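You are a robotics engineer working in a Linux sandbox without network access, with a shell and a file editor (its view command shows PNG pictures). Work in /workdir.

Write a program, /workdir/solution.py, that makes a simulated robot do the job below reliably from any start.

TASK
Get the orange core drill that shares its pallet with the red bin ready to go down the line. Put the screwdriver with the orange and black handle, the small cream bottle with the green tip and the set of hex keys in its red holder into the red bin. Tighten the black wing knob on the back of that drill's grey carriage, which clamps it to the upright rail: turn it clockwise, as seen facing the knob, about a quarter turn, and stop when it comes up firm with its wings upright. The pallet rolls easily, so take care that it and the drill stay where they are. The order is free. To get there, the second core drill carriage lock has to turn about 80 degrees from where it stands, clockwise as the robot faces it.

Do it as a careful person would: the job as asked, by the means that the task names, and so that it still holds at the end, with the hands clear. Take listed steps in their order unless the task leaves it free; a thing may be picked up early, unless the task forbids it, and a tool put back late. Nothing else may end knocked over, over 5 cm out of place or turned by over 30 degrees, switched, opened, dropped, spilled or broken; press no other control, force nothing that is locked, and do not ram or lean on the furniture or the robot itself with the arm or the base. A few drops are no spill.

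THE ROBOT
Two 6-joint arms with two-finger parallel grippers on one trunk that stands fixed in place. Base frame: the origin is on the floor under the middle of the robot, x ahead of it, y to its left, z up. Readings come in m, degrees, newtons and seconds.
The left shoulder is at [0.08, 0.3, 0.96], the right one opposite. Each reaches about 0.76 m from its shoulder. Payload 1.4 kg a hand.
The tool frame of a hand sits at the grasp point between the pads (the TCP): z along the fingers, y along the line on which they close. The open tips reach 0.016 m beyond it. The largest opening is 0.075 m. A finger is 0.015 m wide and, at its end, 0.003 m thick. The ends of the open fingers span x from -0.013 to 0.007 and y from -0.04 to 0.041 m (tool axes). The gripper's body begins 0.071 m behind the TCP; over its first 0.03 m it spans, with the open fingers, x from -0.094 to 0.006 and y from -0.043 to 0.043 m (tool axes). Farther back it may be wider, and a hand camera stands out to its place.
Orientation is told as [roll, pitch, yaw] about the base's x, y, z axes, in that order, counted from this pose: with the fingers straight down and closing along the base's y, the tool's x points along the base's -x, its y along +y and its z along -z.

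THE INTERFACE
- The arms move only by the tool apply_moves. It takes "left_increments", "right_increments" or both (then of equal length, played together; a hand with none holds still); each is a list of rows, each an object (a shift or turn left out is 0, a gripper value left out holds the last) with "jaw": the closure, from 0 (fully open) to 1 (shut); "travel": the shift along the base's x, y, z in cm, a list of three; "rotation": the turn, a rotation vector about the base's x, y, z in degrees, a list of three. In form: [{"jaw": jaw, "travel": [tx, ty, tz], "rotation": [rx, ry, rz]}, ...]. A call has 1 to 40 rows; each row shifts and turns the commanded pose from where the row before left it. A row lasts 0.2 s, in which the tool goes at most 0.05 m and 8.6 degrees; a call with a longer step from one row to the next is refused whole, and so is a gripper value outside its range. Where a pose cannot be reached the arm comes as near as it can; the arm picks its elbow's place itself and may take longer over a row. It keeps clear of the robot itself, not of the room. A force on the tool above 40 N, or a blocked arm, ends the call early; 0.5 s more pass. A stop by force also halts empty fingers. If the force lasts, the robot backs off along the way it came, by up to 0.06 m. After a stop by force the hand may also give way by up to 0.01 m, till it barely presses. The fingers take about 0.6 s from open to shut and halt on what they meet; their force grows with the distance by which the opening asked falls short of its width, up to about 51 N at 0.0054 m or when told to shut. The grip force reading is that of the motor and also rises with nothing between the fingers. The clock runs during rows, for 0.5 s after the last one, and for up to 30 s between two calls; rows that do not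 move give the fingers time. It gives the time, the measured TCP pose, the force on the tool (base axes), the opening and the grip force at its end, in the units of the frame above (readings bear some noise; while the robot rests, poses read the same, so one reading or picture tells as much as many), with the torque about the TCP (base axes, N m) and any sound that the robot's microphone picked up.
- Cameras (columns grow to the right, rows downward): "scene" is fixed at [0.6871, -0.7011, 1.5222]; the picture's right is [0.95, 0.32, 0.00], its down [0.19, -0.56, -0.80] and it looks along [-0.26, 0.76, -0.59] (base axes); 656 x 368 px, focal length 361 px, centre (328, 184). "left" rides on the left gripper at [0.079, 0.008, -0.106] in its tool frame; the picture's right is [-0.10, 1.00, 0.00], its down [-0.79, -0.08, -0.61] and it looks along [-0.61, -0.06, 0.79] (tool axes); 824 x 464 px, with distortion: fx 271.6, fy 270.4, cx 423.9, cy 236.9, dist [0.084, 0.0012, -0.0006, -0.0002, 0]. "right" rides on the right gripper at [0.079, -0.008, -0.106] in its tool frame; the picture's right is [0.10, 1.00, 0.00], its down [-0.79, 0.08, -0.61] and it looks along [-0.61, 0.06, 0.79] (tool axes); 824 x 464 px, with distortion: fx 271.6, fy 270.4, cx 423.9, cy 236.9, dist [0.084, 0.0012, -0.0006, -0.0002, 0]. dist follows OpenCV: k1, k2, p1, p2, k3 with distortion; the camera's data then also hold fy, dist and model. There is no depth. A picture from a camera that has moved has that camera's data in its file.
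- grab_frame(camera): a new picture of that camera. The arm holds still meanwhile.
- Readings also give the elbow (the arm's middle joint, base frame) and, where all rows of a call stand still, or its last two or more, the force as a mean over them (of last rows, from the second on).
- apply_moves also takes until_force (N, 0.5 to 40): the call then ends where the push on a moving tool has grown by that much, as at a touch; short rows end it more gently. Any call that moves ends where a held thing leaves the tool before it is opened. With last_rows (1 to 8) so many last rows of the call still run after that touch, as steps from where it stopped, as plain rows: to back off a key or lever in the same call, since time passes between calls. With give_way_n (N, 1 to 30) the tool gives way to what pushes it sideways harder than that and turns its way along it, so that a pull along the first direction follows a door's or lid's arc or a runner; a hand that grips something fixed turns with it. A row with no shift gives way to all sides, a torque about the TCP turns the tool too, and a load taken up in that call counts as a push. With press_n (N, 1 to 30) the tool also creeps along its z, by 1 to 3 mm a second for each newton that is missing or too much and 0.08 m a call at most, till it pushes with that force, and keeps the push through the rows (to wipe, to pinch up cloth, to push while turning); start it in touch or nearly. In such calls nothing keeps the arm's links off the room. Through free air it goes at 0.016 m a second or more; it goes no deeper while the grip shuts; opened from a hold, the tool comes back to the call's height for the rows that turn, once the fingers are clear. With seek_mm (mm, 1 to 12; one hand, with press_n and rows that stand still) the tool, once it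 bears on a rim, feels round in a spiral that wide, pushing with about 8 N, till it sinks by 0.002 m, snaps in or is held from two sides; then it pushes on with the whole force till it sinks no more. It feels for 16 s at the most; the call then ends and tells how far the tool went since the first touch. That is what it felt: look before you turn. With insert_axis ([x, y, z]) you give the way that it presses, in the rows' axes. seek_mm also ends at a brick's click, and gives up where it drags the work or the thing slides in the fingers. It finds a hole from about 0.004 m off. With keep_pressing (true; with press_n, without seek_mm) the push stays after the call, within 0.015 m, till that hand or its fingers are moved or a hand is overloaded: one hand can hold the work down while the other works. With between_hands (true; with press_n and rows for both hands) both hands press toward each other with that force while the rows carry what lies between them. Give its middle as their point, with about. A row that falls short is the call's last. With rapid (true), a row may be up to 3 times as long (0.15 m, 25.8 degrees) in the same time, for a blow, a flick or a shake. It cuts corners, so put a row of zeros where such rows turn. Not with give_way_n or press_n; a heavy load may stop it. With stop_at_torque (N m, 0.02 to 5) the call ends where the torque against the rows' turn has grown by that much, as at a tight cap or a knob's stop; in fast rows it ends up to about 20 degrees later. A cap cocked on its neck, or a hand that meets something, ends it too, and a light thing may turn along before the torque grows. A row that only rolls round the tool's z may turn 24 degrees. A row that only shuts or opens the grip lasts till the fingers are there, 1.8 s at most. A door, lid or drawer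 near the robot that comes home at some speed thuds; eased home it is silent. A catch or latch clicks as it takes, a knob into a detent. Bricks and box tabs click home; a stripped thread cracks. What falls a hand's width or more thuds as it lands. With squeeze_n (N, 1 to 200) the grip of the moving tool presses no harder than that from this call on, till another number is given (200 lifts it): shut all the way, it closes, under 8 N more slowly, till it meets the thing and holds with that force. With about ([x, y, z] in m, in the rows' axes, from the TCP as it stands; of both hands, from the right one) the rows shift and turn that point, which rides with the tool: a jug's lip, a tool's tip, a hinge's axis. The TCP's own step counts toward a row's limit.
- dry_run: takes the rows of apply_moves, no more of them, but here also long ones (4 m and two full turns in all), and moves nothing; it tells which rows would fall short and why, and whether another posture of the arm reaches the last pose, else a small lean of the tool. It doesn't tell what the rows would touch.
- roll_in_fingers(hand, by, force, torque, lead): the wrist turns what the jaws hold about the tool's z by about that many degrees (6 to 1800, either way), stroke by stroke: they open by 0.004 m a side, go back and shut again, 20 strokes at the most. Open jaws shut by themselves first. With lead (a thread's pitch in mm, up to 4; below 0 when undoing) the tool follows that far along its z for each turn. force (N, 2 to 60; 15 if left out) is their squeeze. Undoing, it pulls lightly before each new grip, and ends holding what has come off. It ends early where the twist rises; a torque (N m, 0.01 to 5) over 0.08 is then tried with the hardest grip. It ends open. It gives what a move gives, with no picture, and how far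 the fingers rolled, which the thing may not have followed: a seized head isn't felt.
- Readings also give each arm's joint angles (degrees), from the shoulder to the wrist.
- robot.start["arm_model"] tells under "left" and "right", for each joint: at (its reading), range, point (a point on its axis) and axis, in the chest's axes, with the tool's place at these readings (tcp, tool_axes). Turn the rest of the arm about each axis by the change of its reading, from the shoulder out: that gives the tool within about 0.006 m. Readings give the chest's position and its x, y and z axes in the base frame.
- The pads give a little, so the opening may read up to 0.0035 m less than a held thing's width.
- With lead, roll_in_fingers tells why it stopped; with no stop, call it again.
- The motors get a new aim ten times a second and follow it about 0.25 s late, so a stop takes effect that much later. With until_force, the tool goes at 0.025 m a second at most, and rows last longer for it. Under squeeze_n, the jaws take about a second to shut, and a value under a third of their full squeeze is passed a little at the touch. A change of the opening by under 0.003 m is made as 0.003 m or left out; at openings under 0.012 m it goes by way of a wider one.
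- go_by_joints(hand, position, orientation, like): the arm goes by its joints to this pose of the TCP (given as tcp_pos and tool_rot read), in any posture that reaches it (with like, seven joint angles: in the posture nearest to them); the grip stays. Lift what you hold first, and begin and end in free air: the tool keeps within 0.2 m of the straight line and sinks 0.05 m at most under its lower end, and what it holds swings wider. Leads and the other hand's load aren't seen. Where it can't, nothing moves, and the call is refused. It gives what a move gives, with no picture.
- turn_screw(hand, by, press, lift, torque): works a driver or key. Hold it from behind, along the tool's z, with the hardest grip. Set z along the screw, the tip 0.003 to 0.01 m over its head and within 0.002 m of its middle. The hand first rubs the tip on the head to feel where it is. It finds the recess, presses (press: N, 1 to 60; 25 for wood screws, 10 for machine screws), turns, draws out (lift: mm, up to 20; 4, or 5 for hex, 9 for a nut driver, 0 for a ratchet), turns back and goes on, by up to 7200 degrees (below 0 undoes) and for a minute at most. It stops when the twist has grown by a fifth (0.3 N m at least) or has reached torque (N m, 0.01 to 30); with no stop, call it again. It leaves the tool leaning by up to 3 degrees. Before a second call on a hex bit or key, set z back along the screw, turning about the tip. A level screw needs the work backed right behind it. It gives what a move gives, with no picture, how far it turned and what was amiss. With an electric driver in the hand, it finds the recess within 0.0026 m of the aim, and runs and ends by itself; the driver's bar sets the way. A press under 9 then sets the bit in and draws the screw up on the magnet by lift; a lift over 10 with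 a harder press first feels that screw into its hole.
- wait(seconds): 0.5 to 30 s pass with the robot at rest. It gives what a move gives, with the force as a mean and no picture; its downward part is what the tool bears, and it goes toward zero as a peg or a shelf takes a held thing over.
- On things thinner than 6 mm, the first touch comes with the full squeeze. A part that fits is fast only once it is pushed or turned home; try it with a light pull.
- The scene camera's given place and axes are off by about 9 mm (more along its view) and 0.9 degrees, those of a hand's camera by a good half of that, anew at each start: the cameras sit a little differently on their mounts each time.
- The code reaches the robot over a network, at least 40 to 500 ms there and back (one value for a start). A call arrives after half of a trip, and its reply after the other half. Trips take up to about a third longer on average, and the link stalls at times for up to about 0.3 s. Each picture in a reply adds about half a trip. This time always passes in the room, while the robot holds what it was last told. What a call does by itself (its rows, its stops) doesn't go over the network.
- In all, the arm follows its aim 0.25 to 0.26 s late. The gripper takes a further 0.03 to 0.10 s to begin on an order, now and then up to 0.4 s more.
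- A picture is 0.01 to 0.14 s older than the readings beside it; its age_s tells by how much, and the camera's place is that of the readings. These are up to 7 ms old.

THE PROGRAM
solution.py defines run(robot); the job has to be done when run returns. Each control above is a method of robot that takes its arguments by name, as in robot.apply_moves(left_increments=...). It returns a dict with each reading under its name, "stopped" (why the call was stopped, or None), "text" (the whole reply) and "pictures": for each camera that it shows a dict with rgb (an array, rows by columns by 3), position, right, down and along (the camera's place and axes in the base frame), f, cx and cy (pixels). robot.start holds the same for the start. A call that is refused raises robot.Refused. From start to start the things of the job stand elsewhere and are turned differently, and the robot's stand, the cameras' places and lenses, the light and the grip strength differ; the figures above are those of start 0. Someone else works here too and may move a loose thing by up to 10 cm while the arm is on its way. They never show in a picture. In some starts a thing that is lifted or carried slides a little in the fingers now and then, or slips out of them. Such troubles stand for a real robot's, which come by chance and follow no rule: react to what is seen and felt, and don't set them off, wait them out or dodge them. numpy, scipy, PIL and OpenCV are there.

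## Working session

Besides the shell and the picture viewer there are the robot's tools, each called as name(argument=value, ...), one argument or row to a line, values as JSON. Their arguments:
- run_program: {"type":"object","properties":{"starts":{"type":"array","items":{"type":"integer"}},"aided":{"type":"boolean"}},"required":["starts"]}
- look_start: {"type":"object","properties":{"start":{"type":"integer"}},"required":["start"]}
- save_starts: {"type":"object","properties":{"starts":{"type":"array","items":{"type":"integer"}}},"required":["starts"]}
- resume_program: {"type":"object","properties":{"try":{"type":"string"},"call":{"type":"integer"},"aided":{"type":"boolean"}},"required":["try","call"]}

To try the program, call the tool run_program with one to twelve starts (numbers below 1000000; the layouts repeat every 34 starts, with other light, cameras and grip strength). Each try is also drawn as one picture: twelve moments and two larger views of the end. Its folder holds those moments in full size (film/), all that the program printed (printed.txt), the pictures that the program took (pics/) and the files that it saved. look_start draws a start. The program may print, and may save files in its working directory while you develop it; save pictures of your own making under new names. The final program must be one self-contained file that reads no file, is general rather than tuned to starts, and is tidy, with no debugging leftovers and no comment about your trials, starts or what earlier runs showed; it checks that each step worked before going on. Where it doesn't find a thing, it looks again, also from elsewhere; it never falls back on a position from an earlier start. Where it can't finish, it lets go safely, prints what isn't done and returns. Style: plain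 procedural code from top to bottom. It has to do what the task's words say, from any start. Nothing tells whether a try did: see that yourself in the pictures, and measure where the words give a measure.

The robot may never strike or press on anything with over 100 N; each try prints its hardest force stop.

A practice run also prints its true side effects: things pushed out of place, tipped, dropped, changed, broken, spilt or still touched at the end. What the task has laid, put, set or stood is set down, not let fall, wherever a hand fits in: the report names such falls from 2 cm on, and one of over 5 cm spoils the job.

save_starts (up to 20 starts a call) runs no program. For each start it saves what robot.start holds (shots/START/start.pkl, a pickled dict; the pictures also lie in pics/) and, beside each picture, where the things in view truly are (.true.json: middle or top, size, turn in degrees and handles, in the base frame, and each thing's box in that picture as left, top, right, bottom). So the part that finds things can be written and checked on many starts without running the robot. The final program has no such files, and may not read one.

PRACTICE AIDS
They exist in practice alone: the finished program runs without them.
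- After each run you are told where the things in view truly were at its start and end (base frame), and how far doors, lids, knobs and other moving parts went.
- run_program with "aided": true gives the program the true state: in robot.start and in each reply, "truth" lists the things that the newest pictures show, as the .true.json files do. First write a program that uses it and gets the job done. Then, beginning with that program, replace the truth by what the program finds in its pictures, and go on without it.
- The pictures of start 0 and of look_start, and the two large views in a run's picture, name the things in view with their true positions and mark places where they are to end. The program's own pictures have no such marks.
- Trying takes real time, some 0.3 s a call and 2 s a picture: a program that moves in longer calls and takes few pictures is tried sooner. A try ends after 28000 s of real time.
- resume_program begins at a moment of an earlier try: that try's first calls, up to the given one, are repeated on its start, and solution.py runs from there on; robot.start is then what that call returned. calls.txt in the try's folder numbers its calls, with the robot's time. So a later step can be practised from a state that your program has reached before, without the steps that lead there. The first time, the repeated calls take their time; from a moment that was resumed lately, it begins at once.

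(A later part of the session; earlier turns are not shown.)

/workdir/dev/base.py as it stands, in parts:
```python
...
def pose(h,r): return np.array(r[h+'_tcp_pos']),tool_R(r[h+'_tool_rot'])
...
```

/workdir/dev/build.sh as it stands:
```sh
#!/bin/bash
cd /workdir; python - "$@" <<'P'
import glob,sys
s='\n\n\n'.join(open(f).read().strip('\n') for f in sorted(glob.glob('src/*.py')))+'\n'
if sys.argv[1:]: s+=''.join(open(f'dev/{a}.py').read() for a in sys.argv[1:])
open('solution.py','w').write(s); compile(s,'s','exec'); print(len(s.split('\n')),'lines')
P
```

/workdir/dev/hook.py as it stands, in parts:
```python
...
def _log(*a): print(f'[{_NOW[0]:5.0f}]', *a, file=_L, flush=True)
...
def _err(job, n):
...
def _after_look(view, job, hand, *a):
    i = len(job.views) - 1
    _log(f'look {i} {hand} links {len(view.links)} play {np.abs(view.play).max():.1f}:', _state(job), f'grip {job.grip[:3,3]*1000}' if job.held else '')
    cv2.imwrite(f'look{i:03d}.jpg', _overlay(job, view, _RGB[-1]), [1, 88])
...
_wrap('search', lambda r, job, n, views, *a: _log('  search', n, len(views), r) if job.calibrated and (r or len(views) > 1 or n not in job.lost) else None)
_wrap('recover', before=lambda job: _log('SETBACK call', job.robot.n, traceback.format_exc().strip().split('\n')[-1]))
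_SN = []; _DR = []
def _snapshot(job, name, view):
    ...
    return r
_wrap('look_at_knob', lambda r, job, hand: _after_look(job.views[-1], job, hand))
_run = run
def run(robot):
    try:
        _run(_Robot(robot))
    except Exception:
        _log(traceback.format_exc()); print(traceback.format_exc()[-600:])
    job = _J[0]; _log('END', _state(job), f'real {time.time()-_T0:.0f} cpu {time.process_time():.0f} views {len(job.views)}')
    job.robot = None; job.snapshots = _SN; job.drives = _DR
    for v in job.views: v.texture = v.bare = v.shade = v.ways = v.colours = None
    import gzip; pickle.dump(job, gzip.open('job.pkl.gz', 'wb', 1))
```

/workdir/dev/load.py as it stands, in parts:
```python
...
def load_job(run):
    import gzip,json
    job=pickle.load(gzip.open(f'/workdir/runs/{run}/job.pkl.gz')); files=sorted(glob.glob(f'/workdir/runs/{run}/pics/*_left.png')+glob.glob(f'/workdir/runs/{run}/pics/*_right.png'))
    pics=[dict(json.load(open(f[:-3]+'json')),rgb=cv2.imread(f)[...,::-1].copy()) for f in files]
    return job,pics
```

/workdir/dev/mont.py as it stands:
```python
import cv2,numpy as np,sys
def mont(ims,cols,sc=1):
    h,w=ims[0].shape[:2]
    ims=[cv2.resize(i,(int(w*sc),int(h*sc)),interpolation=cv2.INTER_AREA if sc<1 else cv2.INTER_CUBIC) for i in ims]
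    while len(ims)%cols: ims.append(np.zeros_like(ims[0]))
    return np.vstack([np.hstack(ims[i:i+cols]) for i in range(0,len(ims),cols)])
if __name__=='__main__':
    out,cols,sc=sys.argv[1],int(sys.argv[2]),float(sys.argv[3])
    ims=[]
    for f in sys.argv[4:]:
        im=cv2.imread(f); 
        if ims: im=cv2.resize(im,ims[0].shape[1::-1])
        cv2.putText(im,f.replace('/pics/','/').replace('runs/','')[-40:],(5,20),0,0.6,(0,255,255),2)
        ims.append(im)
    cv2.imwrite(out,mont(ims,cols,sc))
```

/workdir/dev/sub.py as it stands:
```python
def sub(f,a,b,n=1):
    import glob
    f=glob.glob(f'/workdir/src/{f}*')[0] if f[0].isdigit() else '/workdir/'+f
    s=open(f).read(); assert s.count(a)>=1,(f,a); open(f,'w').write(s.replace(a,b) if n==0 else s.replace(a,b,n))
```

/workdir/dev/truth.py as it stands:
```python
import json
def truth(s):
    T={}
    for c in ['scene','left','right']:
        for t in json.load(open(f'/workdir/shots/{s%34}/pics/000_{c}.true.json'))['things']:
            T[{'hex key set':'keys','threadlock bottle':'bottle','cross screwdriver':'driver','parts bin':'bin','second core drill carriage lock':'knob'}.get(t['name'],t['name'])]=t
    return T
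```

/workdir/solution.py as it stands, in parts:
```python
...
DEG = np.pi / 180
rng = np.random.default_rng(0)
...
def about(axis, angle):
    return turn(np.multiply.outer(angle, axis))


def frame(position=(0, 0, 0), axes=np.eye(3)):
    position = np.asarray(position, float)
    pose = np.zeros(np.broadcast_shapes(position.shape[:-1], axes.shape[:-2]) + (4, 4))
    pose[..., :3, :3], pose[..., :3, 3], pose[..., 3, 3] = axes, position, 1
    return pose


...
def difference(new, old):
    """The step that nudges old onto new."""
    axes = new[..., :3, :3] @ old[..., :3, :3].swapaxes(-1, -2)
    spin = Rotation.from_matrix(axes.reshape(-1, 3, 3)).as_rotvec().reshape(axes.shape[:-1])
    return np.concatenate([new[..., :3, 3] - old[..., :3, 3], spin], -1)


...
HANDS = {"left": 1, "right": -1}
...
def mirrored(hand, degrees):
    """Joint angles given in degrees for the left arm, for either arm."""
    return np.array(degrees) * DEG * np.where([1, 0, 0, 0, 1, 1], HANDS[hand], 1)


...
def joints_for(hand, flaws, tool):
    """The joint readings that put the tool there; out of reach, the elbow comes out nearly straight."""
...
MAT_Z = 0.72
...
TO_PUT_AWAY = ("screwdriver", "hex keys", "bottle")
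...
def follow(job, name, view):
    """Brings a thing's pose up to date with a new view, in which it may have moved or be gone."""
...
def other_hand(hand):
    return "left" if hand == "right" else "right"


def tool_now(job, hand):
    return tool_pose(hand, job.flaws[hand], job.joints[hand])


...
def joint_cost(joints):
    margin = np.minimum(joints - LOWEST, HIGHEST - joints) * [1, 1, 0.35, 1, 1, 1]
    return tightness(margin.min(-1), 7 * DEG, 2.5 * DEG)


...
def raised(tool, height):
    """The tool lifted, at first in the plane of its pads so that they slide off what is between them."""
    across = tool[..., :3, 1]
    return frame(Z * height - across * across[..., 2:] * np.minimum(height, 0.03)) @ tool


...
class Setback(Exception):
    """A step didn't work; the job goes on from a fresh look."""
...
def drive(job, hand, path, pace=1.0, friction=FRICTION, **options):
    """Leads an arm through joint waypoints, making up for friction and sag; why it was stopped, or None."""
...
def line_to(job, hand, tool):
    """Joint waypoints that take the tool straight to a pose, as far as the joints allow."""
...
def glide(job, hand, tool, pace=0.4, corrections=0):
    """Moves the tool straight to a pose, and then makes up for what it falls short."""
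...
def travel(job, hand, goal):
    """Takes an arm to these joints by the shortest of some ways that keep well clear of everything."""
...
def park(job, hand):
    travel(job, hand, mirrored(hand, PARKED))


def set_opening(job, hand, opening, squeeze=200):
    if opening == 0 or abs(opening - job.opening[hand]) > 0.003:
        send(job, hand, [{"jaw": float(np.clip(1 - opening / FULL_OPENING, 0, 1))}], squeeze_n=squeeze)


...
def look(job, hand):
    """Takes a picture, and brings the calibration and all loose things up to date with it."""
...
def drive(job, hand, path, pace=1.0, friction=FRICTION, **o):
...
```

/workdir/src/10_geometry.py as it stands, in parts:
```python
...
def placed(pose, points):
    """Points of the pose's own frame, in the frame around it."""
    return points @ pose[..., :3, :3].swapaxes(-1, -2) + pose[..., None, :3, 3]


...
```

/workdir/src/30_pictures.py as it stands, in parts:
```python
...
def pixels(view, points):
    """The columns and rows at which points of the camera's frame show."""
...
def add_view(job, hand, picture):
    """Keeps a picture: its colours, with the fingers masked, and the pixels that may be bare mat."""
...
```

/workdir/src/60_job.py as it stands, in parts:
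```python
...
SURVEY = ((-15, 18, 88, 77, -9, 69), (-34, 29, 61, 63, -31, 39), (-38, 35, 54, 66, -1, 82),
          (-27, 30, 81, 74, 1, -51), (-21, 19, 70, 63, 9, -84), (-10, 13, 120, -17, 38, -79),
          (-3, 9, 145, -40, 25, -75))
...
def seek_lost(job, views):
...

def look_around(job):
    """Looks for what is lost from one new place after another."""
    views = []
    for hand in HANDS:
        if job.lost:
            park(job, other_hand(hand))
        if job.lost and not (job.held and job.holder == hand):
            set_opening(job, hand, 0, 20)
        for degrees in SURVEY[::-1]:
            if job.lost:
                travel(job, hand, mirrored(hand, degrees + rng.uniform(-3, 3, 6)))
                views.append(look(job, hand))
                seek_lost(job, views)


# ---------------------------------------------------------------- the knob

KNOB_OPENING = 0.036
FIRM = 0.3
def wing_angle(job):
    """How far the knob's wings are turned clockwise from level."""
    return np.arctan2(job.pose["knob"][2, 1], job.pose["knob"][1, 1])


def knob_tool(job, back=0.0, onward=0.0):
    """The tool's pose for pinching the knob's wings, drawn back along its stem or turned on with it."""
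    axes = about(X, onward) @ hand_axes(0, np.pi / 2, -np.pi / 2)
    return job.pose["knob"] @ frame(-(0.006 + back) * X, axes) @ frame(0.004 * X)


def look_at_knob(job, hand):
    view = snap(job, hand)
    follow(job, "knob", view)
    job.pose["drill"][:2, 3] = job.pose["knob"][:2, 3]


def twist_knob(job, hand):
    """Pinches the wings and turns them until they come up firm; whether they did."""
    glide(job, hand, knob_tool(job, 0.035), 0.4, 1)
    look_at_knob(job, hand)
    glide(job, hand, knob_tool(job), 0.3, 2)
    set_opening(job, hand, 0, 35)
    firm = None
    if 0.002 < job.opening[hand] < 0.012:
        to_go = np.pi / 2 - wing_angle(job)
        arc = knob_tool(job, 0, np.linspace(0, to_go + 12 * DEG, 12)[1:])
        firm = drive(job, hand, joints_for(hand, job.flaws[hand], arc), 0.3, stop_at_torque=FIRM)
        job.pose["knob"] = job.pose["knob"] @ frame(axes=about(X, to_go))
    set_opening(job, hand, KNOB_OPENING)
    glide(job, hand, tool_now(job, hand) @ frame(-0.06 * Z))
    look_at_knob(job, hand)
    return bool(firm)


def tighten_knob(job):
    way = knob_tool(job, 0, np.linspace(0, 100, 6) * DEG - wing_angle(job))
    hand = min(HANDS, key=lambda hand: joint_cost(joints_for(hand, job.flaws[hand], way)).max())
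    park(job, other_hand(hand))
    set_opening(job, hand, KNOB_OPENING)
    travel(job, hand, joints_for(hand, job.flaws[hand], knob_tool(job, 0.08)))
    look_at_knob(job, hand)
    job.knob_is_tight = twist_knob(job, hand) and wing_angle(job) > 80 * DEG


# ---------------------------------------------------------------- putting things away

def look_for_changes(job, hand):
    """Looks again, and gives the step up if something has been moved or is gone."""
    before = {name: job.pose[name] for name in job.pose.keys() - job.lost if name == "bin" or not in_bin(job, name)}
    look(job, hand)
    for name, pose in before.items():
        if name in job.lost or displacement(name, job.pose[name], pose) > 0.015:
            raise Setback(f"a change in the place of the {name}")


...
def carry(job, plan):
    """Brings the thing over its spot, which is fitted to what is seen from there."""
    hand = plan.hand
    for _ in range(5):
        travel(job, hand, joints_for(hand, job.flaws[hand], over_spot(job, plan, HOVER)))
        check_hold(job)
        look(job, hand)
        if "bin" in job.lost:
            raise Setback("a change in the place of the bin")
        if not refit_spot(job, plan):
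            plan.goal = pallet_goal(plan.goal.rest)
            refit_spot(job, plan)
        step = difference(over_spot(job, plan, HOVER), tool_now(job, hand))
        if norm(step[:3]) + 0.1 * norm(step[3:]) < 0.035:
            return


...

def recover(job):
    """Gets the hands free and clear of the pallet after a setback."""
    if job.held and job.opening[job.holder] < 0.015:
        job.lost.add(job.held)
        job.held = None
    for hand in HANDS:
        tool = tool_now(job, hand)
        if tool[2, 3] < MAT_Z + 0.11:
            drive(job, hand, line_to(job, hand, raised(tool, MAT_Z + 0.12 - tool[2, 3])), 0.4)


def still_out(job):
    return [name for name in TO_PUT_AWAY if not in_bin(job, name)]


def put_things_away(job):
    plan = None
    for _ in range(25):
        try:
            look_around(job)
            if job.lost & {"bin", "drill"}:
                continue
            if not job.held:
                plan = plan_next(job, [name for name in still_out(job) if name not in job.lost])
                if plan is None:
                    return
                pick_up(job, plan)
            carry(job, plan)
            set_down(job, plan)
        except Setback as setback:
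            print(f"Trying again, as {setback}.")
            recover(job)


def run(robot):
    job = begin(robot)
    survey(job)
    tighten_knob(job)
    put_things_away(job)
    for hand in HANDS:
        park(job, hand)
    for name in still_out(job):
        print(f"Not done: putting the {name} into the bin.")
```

run_program(
  starts=[16,12],
  aided=true,
)

```text
start 16: the program ran to its end; ended at 128 s after 67 calls; force stops 0; side effects: none; picture: runs/009_start16/film.png
truly, at the start (base frame, m): hex key set middle [0.52, 0.04, 0.734], turned 0.0 degrees; parts bin middle [0.504, 0.193, 0.755], turned -58.0 degrees; threadlock bottle middle [0.568, -0.042, 0.782], turned 56.0 degrees; cross screwdriver middle [0.595, -0.219, 0.735], turned 27.0 degrees; second core drill carriage lock middle [0.654, 0.008, 1.094], turned to 90.0 degrees (shut 0.0, open 180.0); conveyor roller middle [0.745, -0.34, 0.637], turned to 0.0 degrees (shut 0.0, open 360.0); conveyor roller middle [0.745, 0.285, 0.637], turned to -0.0 degrees (shut 0.0, open 360.0); conveyor roller middle [0.745, -0.215, 0.637], turned to -0.0 degrees (shut 0.0, open 360.0); conveyor roller middle [0.745, 0.412, 0.637], turned to -0.0 degrees (shut 0.0, open 360.0); conveyor roller middle [0.745, 0.16, 0.637], turned to -0.0 degrees (shut 0.0, open 360.0)
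truly, at the end (base frame, m): hex key set middle [0.52, 0.04, 0.734], turned 0.0 degrees; parts bin middle [0.504, 0.193, 0.755], turned -58.0 degrees; threadlock bottle middle [0.568, -0.042, 0.782], turned 56.0 degrees; cross screwdriver middle [0.595, -0.219, 0.735], turned 27.0 degrees; second core drill carriage lock middle [0.654, 0.008, 1.093], turned to 180.0 degrees (shut 0.0, open 180.0); conveyor roller middle [0.745, -0.215, 0.637], turned to -0.3 degrees (shut 0.0, open 360.0); conveyor roller middle [0.745, -0.34, 0.637], turned to 0.0 degrees (shut 0.0, open 360.0); conveyor roller middle [0.745, -0.09, 0.637], turned to -0.3 degrees (shut 0.0, open 360.0); second pallet turntable middle [0.745, -0.01, 0.708], turned to 0.0 degrees (shut 0.0, open 360.0); line pallet middle [0.745, -0.01, 0.672], turned 0.0 degrees; core drill middle [0.77, 0.01, 1.13], turned 1.0 degrees; conveyor roller middle [0.745, -0.465, 0.637], turned to 0.0 degrees (shut 0.0, open 360.0); second core drill water valve middle [0.829, -0.006, 0.946], turned to 0.1 degrees (shut 0.0, open 80.0); second core drill feed shaft middle [0.762, 0.01, 1.088], turned to 2.4 degrees (shut 0.0, open 360.0); third core drill carriage lock middle [0.684, 0.669, 1.09], turned to 0.0 degrees (shut 0.0, open 180.0); second core drill spindle middle [0.9, 0.012, 0.884], turned to -0.0 degrees (shut 0.0, open 360.0)
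truly, parts that move: second core drill carriage lock turns from 0 (shut) to 180 (open) degrees: 90 at the start, 90 to 180 on the way, 180 at the end; conveyor roller turns from 0 (shut) to 360 (open) degrees: 0 at the start, 0 to 0 on the way, 0 at the end; conveyor roller turns from 0 (shut) to 360 (open) degrees: -0 at the start, -0 to -0 on the way, -0 at the end; conveyor roller turns from 0 (shut) to 360 (open) degrees: -0 at the start, -0.3 to -0 on the way, -0.3 at the end; conveyor roller turns from 0 (shut) to 360 (open) degrees: -0 at the start, -0 to -0 on the way, -0 at the end; conveyor roller turns from 0 (shut) to 360 (open) degrees: -0 at the start, -0 to -0 on the way, -0 at the end; second core drill feed shaft turns from 0 (shut) to 360 (open) degrees: 1.3 at the start, 1.3 to 2.4 on the way, 2.4 at the end; second core drill carriage slides from 0 (shut) to 256 (open) mm: -0.3 at the start, -0.6 to -0.3 on the way, -0.6 at the end
 in pick_up
    look_for_changes(job, hand)
    ~~~~~~~~~~~~~~~~^^^^^^^^^^^
  File "solution.py", line 1280, in look_for_changes
    look(job, hand)
    ~~~~^^^^^^^^^^^
  File "solution.py", line 1439, in g
    r = f(*a, **k)
  File "solution.py", line 1138, in look
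    link_view(job, len(job.views) - 1, 8, 6)
    ~~~~~~~~~^^^^^^^^^^^^^^^^^^^^^^^^^^^^^^^
  File "solution.py", line 459, in link_view
    shared = [(other.texture.valid * view.texture.valid).sum() for other in job.views[:index]]
               ^^^^^^^^^^^^^
AttributeError: 'types.SimpleNamespace' object has no attribute 'texture'

start 12: the program ran to its end; ended at 128 s after 52 calls; force stops 0; side effects: none; picture: runs/009_start12/film.png
truly, at the start (base frame, m): hex key set middle [0.493, -0.073, 0.734], turned 34.0 degrees; parts bin middle [0.534, 0.145, 0.755], turned 154.0 degrees; threadlock bottle middle [0.607, -0.07, 0.782], turned -179.0 degrees; cross screwdriver middle [0.655, -0.241, 0.735], turned 11.0 degrees; second core drill carriage lock middle [0.704, -0.042, 1.094], turned to 90.0 degrees (shut 0.0, open 180.0)
truly, at the end (base frame, m): hex key set middle [0.493, -0.072, 0.734], turned 34.0 degrees; parts bin middle [0.534, 0.146, 0.755], turned 154.0 degrees; threadlock bottle middle [0.607, -0.069, 0.782], turned -179.0 degrees; cross screwdriver middle [0.655, -0.24, 0.735], turned 11.0 degrees; second core drill carriage lock middle [0.704, -0.042, 1.093], turned to 179.7 degrees (shut 0.0, open 180.0); conveyor roller middle [0.795, -0.265, 0.637], turned to 0.9 degrees (shut 0.0, open 360.0); conveyor roller middle [0.795, -0.14, 0.637], turned to 0.9 degrees (shut 0.0, open 360.0); second pallet turntable middle [0.795, -0.06, 0.708], turned to -0.1 degrees (shut 0.0, open 360.0); conveyor roller middle [0.795, -0.39, 0.637], turned to 0.0 degrees (shut 0.0, open 360.0); line pallet middle [0.795, -0.06, 0.672], turned 0.0 degrees; core drill middle [0.82, -0.04, 1.13], turned 1.0 degrees; conveyor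 roller middle [0.795, -0.515, 0.637], turned to 0.0 degrees (shut 0.0, open 360.0); second core drill feed shaft middle [0.812, -0.04, 1.088], turned to 2.1 degrees (shut 0.0, open 360.0); second core drill spindle middle [0.95, -0.037, 0.884], turned to -0.0 degrees (shut 0.0, open 360.0); second core drill carriage middle [0.882, -0.039, 1.103], slid to -0.0005 (shut 0.0, open 0.256); conveyor roller middle [0.795, 0.11, 0.637], turned to 0.9 degrees (shut 0.0, open 360.0)
truly, parts that move: second core drill carriage lock turns from 0 (shut) to 180 (open) degrees: 90 at the start, 90 to 179.7 on the way, 179.7 at the end; second core drill feed shaft turns from 0 (shut) to 360 (open) degrees: 1.3 at the start, 1.3 to 2.1 on the way, 2.1 at the end; second core drill switch turns from -25 (shut) to 25 (open) degrees: -25 at the start, -25 to -25 on the way, -25 at the end; second core drill carriage slides from 0 (shut) to 256 (open) mm: -0.3 at the start, -0.5 to -0.3 on the way, -0.5 at the end; second pallet turntable turns from 0 (shut) to 360 (open) degrees: -0 at the start, -0.1 to -0 on the way, -0.1 at the end; conveyor roller turns from 0 (shut) to 360 (open) degrees: -0 at the start, -0 to 0.9 on the way, 0.9 at the end; conveyor roller turns from 0 (shut) to 360 (open) degrees: -0 at the start, -0 to -0 on the way, -0 at the end; second core drill water valve turns from 0 (shut) to 80 (open) degrees: 0 at the start, 0 to 0 on the way, 0 at the end
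 in pick_up
    look_for_changes(job, hand)
    ~~~~~~~~~~~~~~~~^^^^^^^^^^^
  File "solution.py", line 1280, in look_for_changes
    look(job, hand)
    ~~~~^^^^^^^^^^^
  File "solution.py", line 1439, in g
    r = f(*a, **k)
  File "solution.py", line 1138, in look
    link_view(job, len(job.views) - 1, 8, 6)
    ~~~~~~~~~^^^^^^^^^^^^^^^^^^^^^^^^^^^^^^^
  File "solution.py", line 459, in link_view
    shared = [(other.texture.valid * view.texture.valid).sum() for other in job.views[:index]]
               ^^^^^^^^^^^^^
AttributeError: 'types.SimpleNamespace' object has no attribute 'texture'
```

```bash
cd /workdir; grep -v "^ *File\|^    \|search" runs/009_start16/log.txt | grep -v "TRUTH" | cut -c1-210 | head -50; grep -v "^ *File\|^    \|search" runs/009_start12/log.txt | cut -c1-250 | head -50; python dev/mont.py out/m.png 3 0.75 runs/009_start16/look01[678].jpg runs/009_start12/look01[678].jpg
```

```text
[    7]   jaw left 0 -> 0.0
[   36]   jaw right 0 -> 0.0
[   60] survey [0, 1, 2, 3, 4, 5, 6, 7, 4, 8, 8, 8, 8, 8, 8, 8] bin -12,-6,0 -0.3 | knob -14,-5,-2 0.1 | bott -14,-5,0 | hex  -12,-6,0 -0.4 | scre -18,-4,1 2.1 drill yaw 0.4
[   60]   fit left [-0.6  0.4  0.2  0.6  0.2  0.5 -0.5  0.3  0.7 -1.   0.1  0.1 -0.6 -0.3  0.2  0.4 -0.5 -0.3]
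[   60]   fit right [ 0.1  0.3  0.   2.   1.3  1.   0.6  0.1 -1.6  0.  -0.9  0.2  0.6  0.3 -0.4  0.1 -0.4  0.3]
[   75]   jaw left 36 -> 36.0
[   79] look 16 left links 0 play 0.0: bin -12,-6,0 -0.3 | knob -14,-6,-1 0.0 | bott -14,-5,0 | hex  -12,-6,0 -0.4 | scre -18,-4,1 2.1 
[   82]   glide left [ 599.    -2.  1092.7] err [-0.7 -1.4 -1.1] 0.4 F [-0.2, -0.2, -1.6] w 36.0
[   82] look 17 left links 0 play 0.0: bin -12,-6,0 -0.3 | knob -14,-6,0 -0.4 | bott -14,-5,0 | hex  -12,-6,0 -0.4 | scre -18,-4,1 2.1 
[   86]   glide left [ 634.1   -1.8 1094.3] err [0.4 0.7 1.1] 0.5 F [-1.1, -0.2, -1.4] w 36.0
[   88]   jaw left 0 -> 9.6
[   88]   KNOB start hand 179.5 lag [ 0.1 -0.6 -0.2 -0.7 -0.  -0.1] M [-0.11, -0.17, 0.07] F [0.8, -1.2, -0.2] w 0.0096 true 90.0
[   90]   KNOB 10 hand -171.1 lag [-0.2 -0.9 -0.5  0.8  0.3  0.9] M [-0.2, -0.23, 0.04] F [-0.2, -0.2, 0.0] w 0.0096 true 98.9
[   92]   KNOB 20 hand -161.2 lag [-0.  -0.9 -0.4  0.6 -0.   1. ] M [-0.19, -0.17, -0.03] F [-0.2, -0.3, 0.0] w 0.0096 true 108.3
[   94]   KNOB 30 hand -151.0 lag [-0.2 -0.9 -0.4  0.7  0.   0.8] M [-0.21, -0.15, -0.02] F [-2.0, 1.2, -0.1] w 0.0096 true 118.3
[   96]   KNOB 40 hand -141.3 lag [-0.2  0.8 -0.4  0.7 -0.3  1.1] M [-0.13, -0.12, -0.12] F [-4.6, 4.0, -0.3] w 0.0096 true 127.5
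[   98]   KNOB 50 hand -131.2 lag [-0.1  0.7 -0.2  0.7 -0.1  0.9] M [-0.09, 0.04, 0.02] F [-1.7, 1.4, -0.6] w 0.0096 true 136.7
[  100]   KNOB 60 hand -121.2 lag [-0.1  0.7 -0.2  0.7 -0.2  0.9] M [-0.15, -0.05, -0.03] F [-6.3, 2.9, -0.4] w 0.0096 true 146.0
[  102]   KNOB 70 hand -111.2 lag [-0.1  0.7 -0.4  1.  -0.5  0.8] M [-0.19, -0.06, -0.02] F [-8.0, 6.5, 0.2] w 0.0096 true 155.6
[  103]   KNOB 75 hand -106.3 lag [-0.1  0.7 -0.4  1.  -0.4  0.9] M [-0.17, -0.04, -0.1] F [-4.3, 3.4, -0.1] w 0.0096 true 160.5
[  105]   KNOB 78 hand -103.5 lag [-0.1  0.8 -0.4  0.9 -0.8  1.1] M [-0.14, -0.03, 0.05] F [-5.5, 3.6, -0.1] w 0.0096 true 163.2
[  106]   KNOB 81 hand -100.4 lag [-0.2  0.9 -0.6  1.3 -0.8  1. ] M [-0.12, -0.01, 0.01] F [-4.3, 3.6, -1.2] w 0.0096 true 166.2
[  107]   KNOB 84 hand -97.3 lag [-0.1  0.8 -0.5  1.3 -0.6  0.7] M [-0.14, -0.11, -0.16] F [-5.2, 4.0, 0.2] w 0.0096 true 169.4
[  109]   KNOB 87 hand -94.6 lag [-0.   0.9 -0.5  1.  -0.7  1.2] M [-0.13, -0.08, -0.05] F [-3.7, 4.1, 0.8] w 0.0096 true 172.0
[  110]   KNOB 90 hand -91.3 lag [-0.2  0.9 -0.6  1.2 -1.   0.9] M [-0.13, -0.02, 0.07] F [-4.6, 3.3, 0.3] w 0.0096 true 175.3
[  112]   KNOB 93 hand -88.6 lag [-0.2  0.9 -0.6  1.1 -0.9  1.2] M [-0.21, -0.08, -0.2] F [-4.4, 4.2, 0.2] w 0.0096 true 178.0
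[  113]   KNOB 96 hand -86.4 lag [-0.2  0.9 -0.6  1.1 -0.9  2. ] M [-0.33, 0.1, -0.3] F [-4.2, 3.1, -1.2] w 0.0099 true 180.0
[  114]   KNOB 99 hand -85.9 lag [-0.3  1.1 -0.8  0.9 -0.9  4.5] M [-0.66, -0.1, -0.35] F [-4.1, 3.9, -0.7] w 0.0099 true 180.0
[  116]   KNOB 102 hand -83.3 lag [-0.3  1.  -0.6  1.1 -0.6  4.8] M [-0.88, -0.19, -0.34] F [-0.2, 0.8, -0.1] w 0.0107 true 180.0
[  117]   jaw left 36 -> 35.7
[  119]   glide left [ 574.     2.  1091.5] err [-0.5  0.1 -0.7] 0.3 F [5.1, -3.4, 0.9] w 35.7
[  119] look 18 left links 0 play 0.0: bin -12,-6,0 -0.3 | knob -14,-8,1 -0.6 | bott -14,-5,0 | hex  -12,-6,0 -0.4 | scre -18,-4,1 2.1 
[  119] PLAN call 63 screwdriver right bin=True cost 4.5 tilt 26 open 60 spot [496.6 186.1 742.3] drop 4
[  126]   jaw right 60 -> 60.0
[  128] Traceback (most recent call last):
AttributeError: 'types.SimpleNamespace' object has no attribute 'texture'

[  128] END bin -12,-6,0 -0.3 | knob -14,-8,1 -0.6 | bott -14,-5,0 | hex  -12,-6,0 -0.4 | scre -18,-4,1 2.1 real 249 cpu 20 views 20
[    8]   jaw left 0 -> 0.4
[   41]   jaw right 0 -> 0.0
[   70] survey [0, 0, 1, 2, 3, 4, 5, 6, 3, 7, 8, 6, 7, 8, 8, 7] bin -15,-2,0 0.4 | knob -16,2,-1 -2.3 | bott -14,-0,0 | hex  -14,-1,0 0.6 | scre -17,2,1 2.8 drill yaw 0.6
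[   70]   fit left [ 0.2  0.5  0.8  1.5  0.1  0.2  0.6  0.3 -2.1  0.9 -0.8 -0.   0.3  0.1  0.5  0.4 -0.8  0. ]
[   70]   fit right [ 0.1 -0.2 -0.1  1.4 -0.2 -1.4  0.1 -0.  -0.4  1.  -1.9 -0.3 -0.3 -0.1 -0.6 -0.1 -0.2 -0. ]
[   84]   jaw right 36 -> 36.0
[   89] look 16 right links 0 play 0.0: bin -15,-2,0 0.4 | knob -16,1,-0 1.8 | bott -14,-0,0 | hex  -14,-1,0 0.6 | scre -17,2,1 2.8 
[   93]   glide right [ 647.4  -45.4 1093.5] err [0.7 1.7 0.3] 0.5 F [4.6, 3.1, -0.6] w 36.0
[   93] look 17 right links 0 play 0.0: bin -15,-2,0 0.4 | knob -16,2,1 4.9 | bott -14,-0,0 | hex  -14,-1,0 0.6 | scre -17,2,1 2.8 
[   98]   glide right [ 681.9  -44.  1094.7] err [ 0.1 -1.3 -2. ] 0.4 F [-1.0, -0.2, -2.6] w 36.0
[  100]    TRUTH moved knob [0. 0. 0.] tilt None 93.5
[  100]   jaw right 0 -> 9.6
[  100]   KNOB start hand -174.8 lag [-0.1 -0.6 -0.5  0.4  0.1  0.3] M [0.01, -0.16, -0.03] F [3.1, 1.7, 0.2] w 0.0096 true 93.5
[  115]    TRUTH moved knob [ 0.  0. -1.] tilt None 174.3
[  116]    TRUTH moved knob [0. 0. 0.] tilt None 179.6
[  116]    STOPPED stopped in row 5 (right hand): the torque grew by the amount asked; the commanded pose is now the measured one
[  116]   KNOB end hand -86.2 lag [0. 0. 0. 0. 0. 0.] M [-0.11, -0.11, -0.11] F [-0.2, -0.3, 0.5] w 0.0098 true 179.6
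[  116] time_s: 116.5
left_tcp_pos: [0.3798, 0.452, 0.9284]
left_tool_rot: [0.2, -19.6, 24.9]
left_ft_force: [-0.2, 0.4, 0.1]
left_torque: [-0.01, -0.01, 0.0]
left_grip_width: 0.0004
left_finger_force: 0.1
left_joint angles: [-25.4, 10.4, 0.0, 104.8, 45.2, 90.0, -0.5]
left_elbow: [0.121, 0.3289, 1.2201]
right_tcp_pos: [0.6872, -0.0403, 1.1065]
right_tool_rot: [107.4, -81.1, -107.3]
right_ft_force: [-0.2, -0.3, 0.5]
right_torque: [-0.11, -0.11, -0.11]
right_grip_width: 0.0098
right_finger_force: 34.8
right_joint angles: [28.9, 42.7, 0.0, 64.7, -20.3, 119.0, 7.0]
right_elbow: [0.234, -0.2042, 1.154]
right joints allow a turn about the tool's z of: [110.0, -120.0]
chest position: [0.0002, -0.0, 0.9602]
chest axes: [[1.0, 0.0, -0.0001], [0.0, 1.0, 0.0], [0.0001, 0.0, 1.0]]
stopped in row 5 (right hand): the torque grew by the amount asked; the commanded pose is now the measured one
[  118]   KNOB rest hand -86.2 lag [-0.  -0.   0.1 -0.1 -0.  -0. ] M [-0.14, -0.04, -0.08] F [-0.3, 0.3, -0.4] w 0.0096 true 179.7
[  119]   jaw right 36 -> 35.6
[  121]   glide right [ 622.   -42.  1092.9] err [-1.1  2.2 -1.1] 0.4 F [5.0, 3.0, 0.5] w 35.6
[  121] look 18 right links 0 play 0.0: bin -15,-3,0 0.4 | knob -17,3,3 0.2 | bott -14,-1,0 | hex  -14,-2,0 0.6 | scre -17,1,1 2.8 
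[  121] PLAN call 49 screwdriver right bin=True cost 4.2 tilt 24 open 57 spot [517.4 147.6 741.3] drop 3
[  124]   jaw right 57 -> 56.8
[  127] Traceback (most recent call last):
AttributeError: 'types.SimpleNamespace' object has no attribute 'texture'

[  127] END bin -15,-3,0 0.4 | knob -17,3,3 0.2 | bott -14,-1,0 | hex  -14,-2,0 0.6 | scre -17,1,1 2.8 real 230 cpu 20 views 20
```

View /workdir/out/m.png

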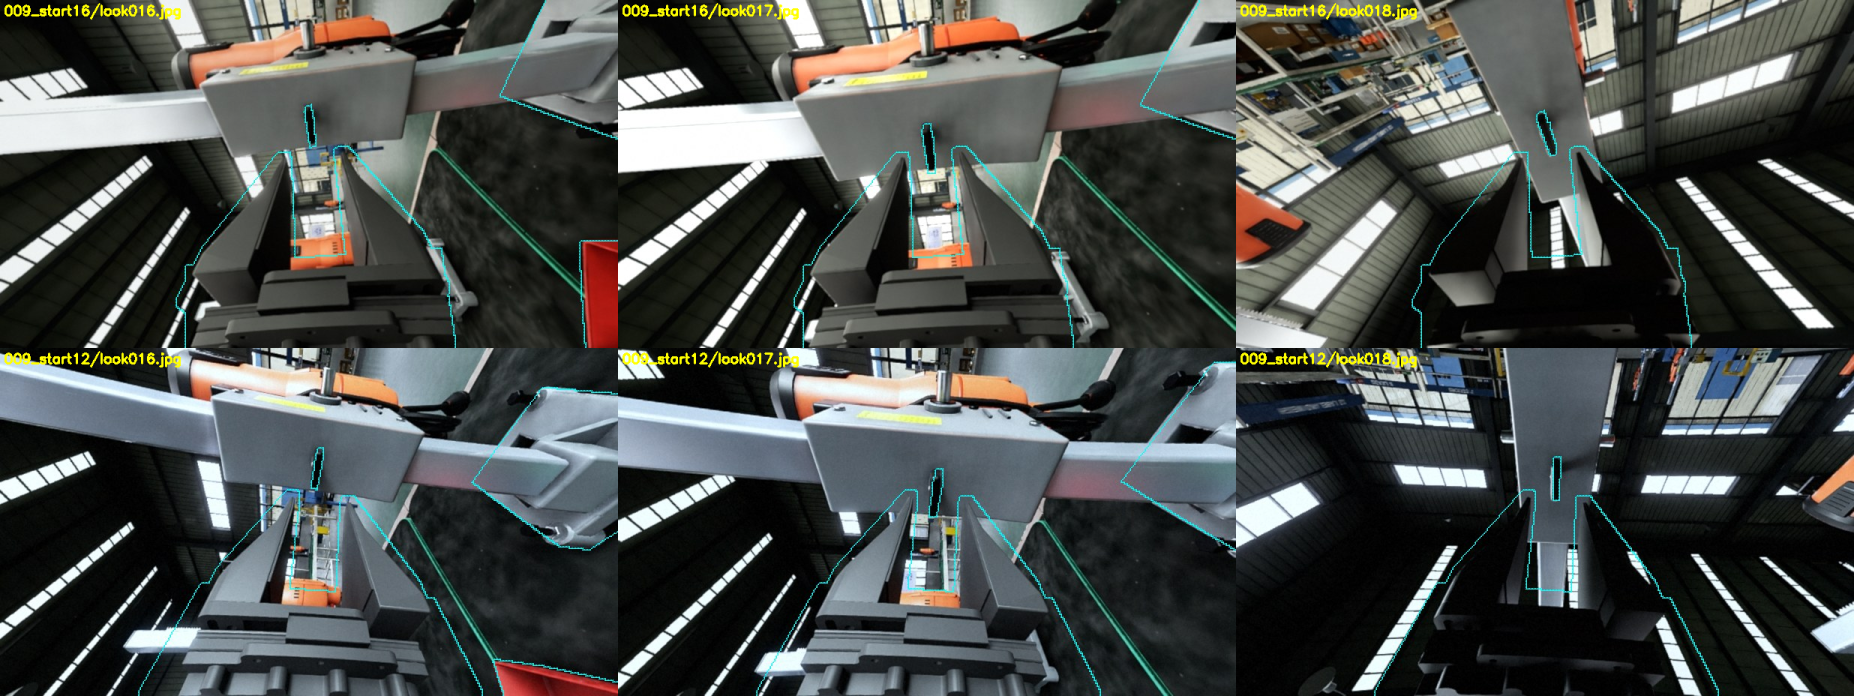

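```bash
cd /workdir; cat >> dev/load.py <<'E'
def load_run(run):
    """job with views rebuilt from the run's pictures, and their rgbs"""
    job,pics=load_job(run); old=job.views; job.views=[]; rgbs=[]; op=dict(job.opening)
    for v in old:
        p=min(pics,key=lambda p:norm(np.array(p['position'])-v.read)); job.opening[v.hand]=v.opening; job.calibrated=v.calibrated
        w=add_view(job,v.hand,p); w.camera=v.camera; w.play=v.play; w.links=v.links; w.opening=v.opening; rgbs.append(p['rgb'])
    job.opening=op; return job,rgbs
def restore(job,sn):
    job.pose=dict(sn['pose']); job.lost=set(sn['lost']); job.held=sn['held']; job.holder=sn['holder']; job.joints=dict(sn['joints']); job.flaws=dict(sn['flaws']); v=job.views[sn['view']]; v.camera=sn['camera']; return v
E
cat > dev/t.py <<'E'
exec(open('/workdir/dev/load.py').read())
ims=[]
for run in ('009_start16','009_start12'):
    job,rgbs=load_run(run)
    for i in (7,8,15,16,17,18):
        v=job.views[i]; p=job.pose['knob']
        c,r=pixels(v,placed(inv(v.camera),p[None,:3,3])[0]); c,r=int(c),int(r)
        im=np.pad(rgbs[i][...,::-1],((50,50),(50,50),(0,0)))[r:r+100,c:c+100]
        ims.append(cv2.resize(im,(300,300),interpolation=cv2.INTER_CUBIC) if im.shape[:2]==(100,100) else np.zeros((300,300,3),np.uint8))
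cv2.imwrite('out/m.png',mont(ims,6))
E
OMP_NUM_THREADS=1 python dev/t.py
```

```text
(no output)
```

View /workdir/out/m.png

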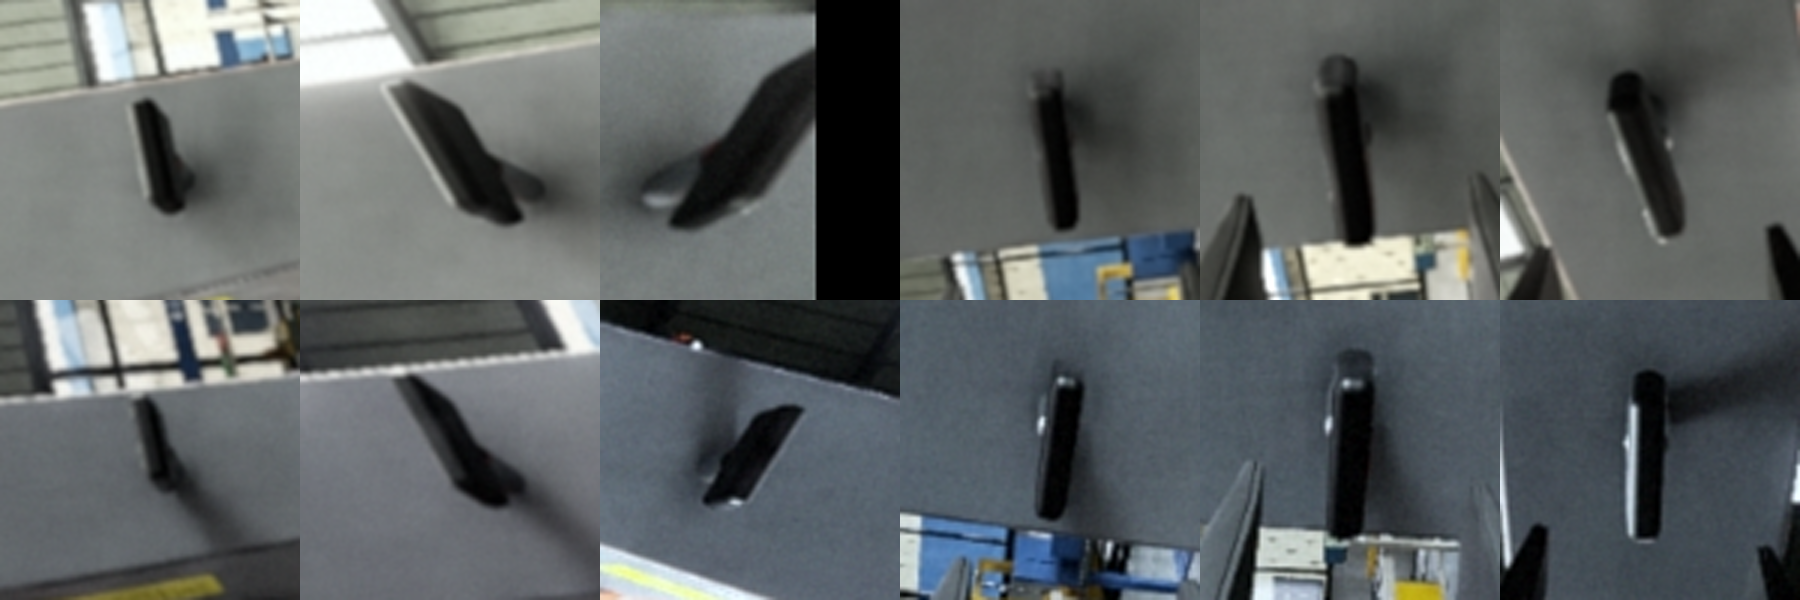

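```bash
cd /workdir; python - <<'E'
import sys; sys.path.insert(0,'dev')
from sub import sub
s=open('src/60_job.py').read()
a=s.index('def look_at_knob'); b=s.index('# ---------------------------------------------------------------- putting things away')
s=s[:a]+'''def look_at_knob(job, hand):
    follow(job, "knob", look(job, hand))
    if "knob" in job.lost:
        raise Setback("the knob isn't where it was")
    job.pose["drill"][:2, 3] = job.pose["knob"][:2, 3]


def reach_for_knob(job):
    """Brings the open fingers of the hand that can best turn the knob around its wings."""
    way = knob_tool(job, 0, np.linspace(-wing_angle(job), 105 * DEG - wing_angle(job), 6))
    hand = min(HANDS, key=lambda hand: joint_cost(joints_for(hand, job.flaws[hand], way)).max())
    park(job, other_hand(hand))
    set_opening(job, hand, KNOB_OPENING)
    travel(job, hand, joints_for(hand, job.flaws[hand], knob_tool(job, 0.08)))
    for back in (0.035, 0.0):
        look_at_knob(job, hand)
        glide(job, hand, knob_tool(job, back), 0.35, 2)
    return hand


def twist_knob(job, hand):
    """Pinches the wings, turns them clockwise and lets go; whether they came up firm."""
    set_opening(job, hand, 0, 35)
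    stopped = None
    if 0.003 < job.opening[hand] < 0.016:
        in_hand = inv(tool_now(job, hand)) @ job.pose["knob"]
        arc = knob_tool(job, 0, np.linspace(0, 105 * DEG - wing_angle(job), 12)[1:])
        stopped = drive(job, hand, joints_for(hand, job.flaws[hand], arc), 0.3, stop_at_torque=FIRM)
        turned = difference(tool_now(job, hand) @ in_hand, job.pose["knob"])[3]
        job.pose["knob"] = job.pose["knob"] @ frame(axes=about(X, min(turned, np.pi / 2 - wing_angle(job))))
    set_opening(job, hand, KNOB_OPENING)
    glide(job, hand, tool_now(job, hand) @ frame(-0.06 * Z))
    return "torque" in (stopped or "")


def tighten_knob(job):
    """Whether the knob was turned until it came up firm with its wings upright."""
    for _ in range(5):
        try:
            look_around(job, {"knob"})
            if "knob" in job.lost:
                continue
            hand = reach_for_knob(job)
            firm = twist_knob(job, hand)
            turned_home = wing_angle(job) > 87 * DEG
            look_at_knob(job, hand)
            if firm and turned_home and wing_angle(job) > 80 * DEG:
                return True
        except Setback as setback:
            recover(job, setback)
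    return False


'''+s[b:]
a=s.index('def look_around'); b=s.index('# ---------------------------------------------------------------- the knob')
s=s[:a]+'''def look_around(job, wanted):
    """Looks from one new place after another, as long as any of the wanted things is lost."""
    views = []
    for hand in sorted(HANDS, key=lambda hand: hand != job.holder):
        for degrees in SURVEY[::-1] if "knob" in wanted else SURVEY:
            if not job.lost & wanted:
                return
            park(job, other_hand(hand))
            if not (job.held and job.holder == hand):
                set_opening(job, hand, 0, 20)
            travel(job, hand, mirrored(hand, degrees + rng.uniform(-3, 3, 6)))
            views.append(look(job, hand))
            seek_lost(job, views)


def recover(job, setback):
    """Gets the hands clear of the pallet and the knob after a setback."""
    print(f"Trying again: {setback}.")
    if job.held and job.opening[job.holder] < 0.015:
        job.lost.add(job.held)
        job.held = None
    for hand in HANDS:
        tool = tool_now(job, hand)
        if tool[2, 3] < MAT_Z + 0.11:
            drive(job, hand, line_to(job, hand, raised(tool, MAT_Z + 0.12 - tool[2, 3])), 0.4)
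        elif "knob" in job.pose and norm((tool - job.pose["knob"])[:3, 3]) < 0.04:
            drive(job, hand, line_to(job, hand, tool @ frame(-0.05 * Z)), 0.4)


'''+s[b:]
a=s.rindex('def recover'); b=s.index('def still_out'); s=s[:a]+s[b:]
s=s.replace('''            print(f"Trying again, as {setback}.")
            recover(job)''','''            recover(job, setback)''').replace('''            look_around(job)
''','''            look_around(job, {"bin", "drill", *TO_PUT_AWAY})
''').replace('''f"a change in the place of the {name}"''','''f"the place of the {name} has changed"''').replace('"a change in the place of the bin"','"the place of the bin has changed"')
s=s.replace('''    tighten_knob(job)
    put''','''    knob_is_tight = tighten_knob(job)
    put''').replace('''into the bin.")
''','''into the bin.")
    if not knob_is_tight:
        print("Not done: tightening the knob.")
''')
open('src/60_job.py','w').write(s)
sub('dev/hook.py',"before=lambda job: _log('SETBACK call', job.robot.n, traceback.format_exc().strip().split('\\n')[-1])","before=lambda job, s: _log('SETBACK call', job.robot.n, s)")
sub('dev/hook.py',"lambda r, job, hand: _after_look(job.views[-1], job, hand))","lambda r, job, hand: _log('  knob', _err(job, 'knob'), 'true', _TR.get('knob', {}).get('now')))")
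sub('dev/hook.py',"print(traceback.format_exc()[-600:])","print(traceback.format_exc()[-200:])")
E
dev/build.sh hook; python -m pyflakes solution.py 2>/dev/null | head
```

```text
1508 lines
```

run_program(
  starts=[16,12],
  aided=true,
)

```text
start 16: the program ran to its end; ended at 312 s after 161 calls; force stops 0; side effects: none; picture: runs/010_start16/film.png
truly, at the start (base frame, m): hex key set middle [0.52, 0.04, 0.734], turned 0.0 degrees; parts bin middle [0.504, 0.193, 0.755], turned -58.0 degrees; threadlock bottle middle [0.568, -0.042, 0.782], turned 56.0 degrees; cross screwdriver middle [0.595, -0.219, 0.735], turned 27.0 degrees; second core drill carriage lock middle [0.654, 0.008, 1.094], turned to 90.0 degrees (shut 0.0, open 180.0); conveyor roller middle [0.745, -0.34, 0.637], turned to 0.0 degrees (shut 0.0, open 360.0); conveyor roller middle [0.745, 0.285, 0.637], turned to -0.0 degrees (shut 0.0, open 360.0); conveyor roller middle [0.745, -0.215, 0.637], turned to -0.0 degrees (shut 0.0, open 360.0); conveyor roller middle [0.745, 0.412, 0.637], turned to -0.0 degrees (shut 0.0, open 360.0); conveyor roller middle [0.745, 0.16, 0.637], turned to -0.0 degrees (shut 0.0, open 360.0)
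truly, at the end (base frame, m): hex key set middle [0.539, 0.212, 0.748], turned 85.0 degrees; parts bin middle [0.504, 0.191, 0.755], turned -58.0 degrees; threadlock bottle middle [0.487, 0.156, 0.786], turned -2.0 degrees; cross screwdriver middle [0.51, 0.198, 0.739], turned 1.0 degrees; second core drill carriage lock middle [0.654, 0.006, 1.093], turned to 179.5 degrees (shut 0.0, open 180.0); third core drill carriage lock middle [0.684, 0.669, 1.09], turned to 0.0 degrees (shut 0.0, open 180.0)
truly, parts that move: second core drill carriage lock turns from 0 (shut) to 180 (open) degrees: 90 at the start, 90 to 180 on the way, 179.5 at the end; conveyor roller turns from 0 (shut) to 360 (open) degrees: 0 at the start, -1.1 to 0 on the way, -1 at the end; conveyor roller turns from 0 (shut) to 360 (open) degrees: -0 at the start, -0 to -0 on the way, -0 at the end; conveyor roller turns from 0 (shut) to 360 (open) degrees: -0 at the start, -5.7 to -0 on the way, -5.6 at the end; conveyor roller turns from 0 (shut) to 360 (open) degrees: -0 at the start, -0 to -0 on the way, -0 at the end; conveyor roller turns from 0 (shut) to 360 (open) degrees: -0 at the start, -5.7 to -0 on the way, -5.6 at the end; second core drill feed shaft turns from 0 (shut) to 360 (open) degrees: 1.3 at the start, 1.3 to 2.8 on the way, 2.8 at the end; second core drill carriage slides from 0 (shut) to 256 (open) mm: -0.3 at the start, -0.7 to -0.3 on the way, -0.7 at the end

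start 12: the program ran to its end; ended at 260 s after 113 calls; force stops 0; side effects: none; picture: runs/010_start12/film.png
truly, at the start (base frame, m): hex key set middle [0.493, -0.073, 0.734], turned 34.0 degrees; parts bin middle [0.534, 0.145, 0.755], turned 154.0 degrees; threadlock bottle middle [0.607, -0.07, 0.782], turned -179.0 degrees; cross screwdriver middle [0.655, -0.241, 0.735], turned 11.0 degrees; second core drill carriage lock middle [0.704, -0.042, 1.094], turned to 90.0 degrees (shut 0.0, open 180.0)
truly, at the end (base frame, m): hex key set middle [0.558, 0.184, 0.747], turned 3.0 degrees; parts bin middle [0.534, 0.145, 0.755], turned 154.0 degrees; threadlock bottle middle [0.5, 0.112, 0.786], turned -136.0 degrees; cross screwdriver middle [0.541, 0.152, 0.739], turned 96.0 degrees; second core drill carriage lock middle [0.704, -0.042, 1.093], turned to 179.9 degrees (shut 0.0, open 180.0)
truly, parts that move: second core drill carriage lock turns from 0 (shut) to 180 (open) degrees: 90 at the start, 90 to 179.9 on the way, 179.9 at the end; second core drill feed shaft turns from 0 (shut) to 360 (open) degrees: 1.3 at the start, 1.3 to 2.4 on the way, 2.4 at the end; second core drill switch turns from -25 (shut) to 25 (open) degrees: -25 at the start, -25 to -25 on the way, -25 at the end; second core drill carriage slides from 0 (shut) to 256 (open) mm: -0.3 at the start, -0.6 to -0.3 on the way, -0.6 at the end; second pallet turntable turns from 0 (shut) to 360 (open) degrees: -0 at the start, -0 to -0 on the way, -0 at the end; conveyor roller turns from 0 (shut) to 360 (open) degrees: -0 at the start, -0.2 to -0 on the way, -0 at the end; conveyor roller turns from 0 (shut) to 360 (open) degrees: -0 at the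 start, -0.2 to -0 on the way, -0 at the end; third core drill carriage lock turns from 0 (shut) to 180 (open) degrees: 0 at the start, 0 to 0 on the way, 0 at the end
```

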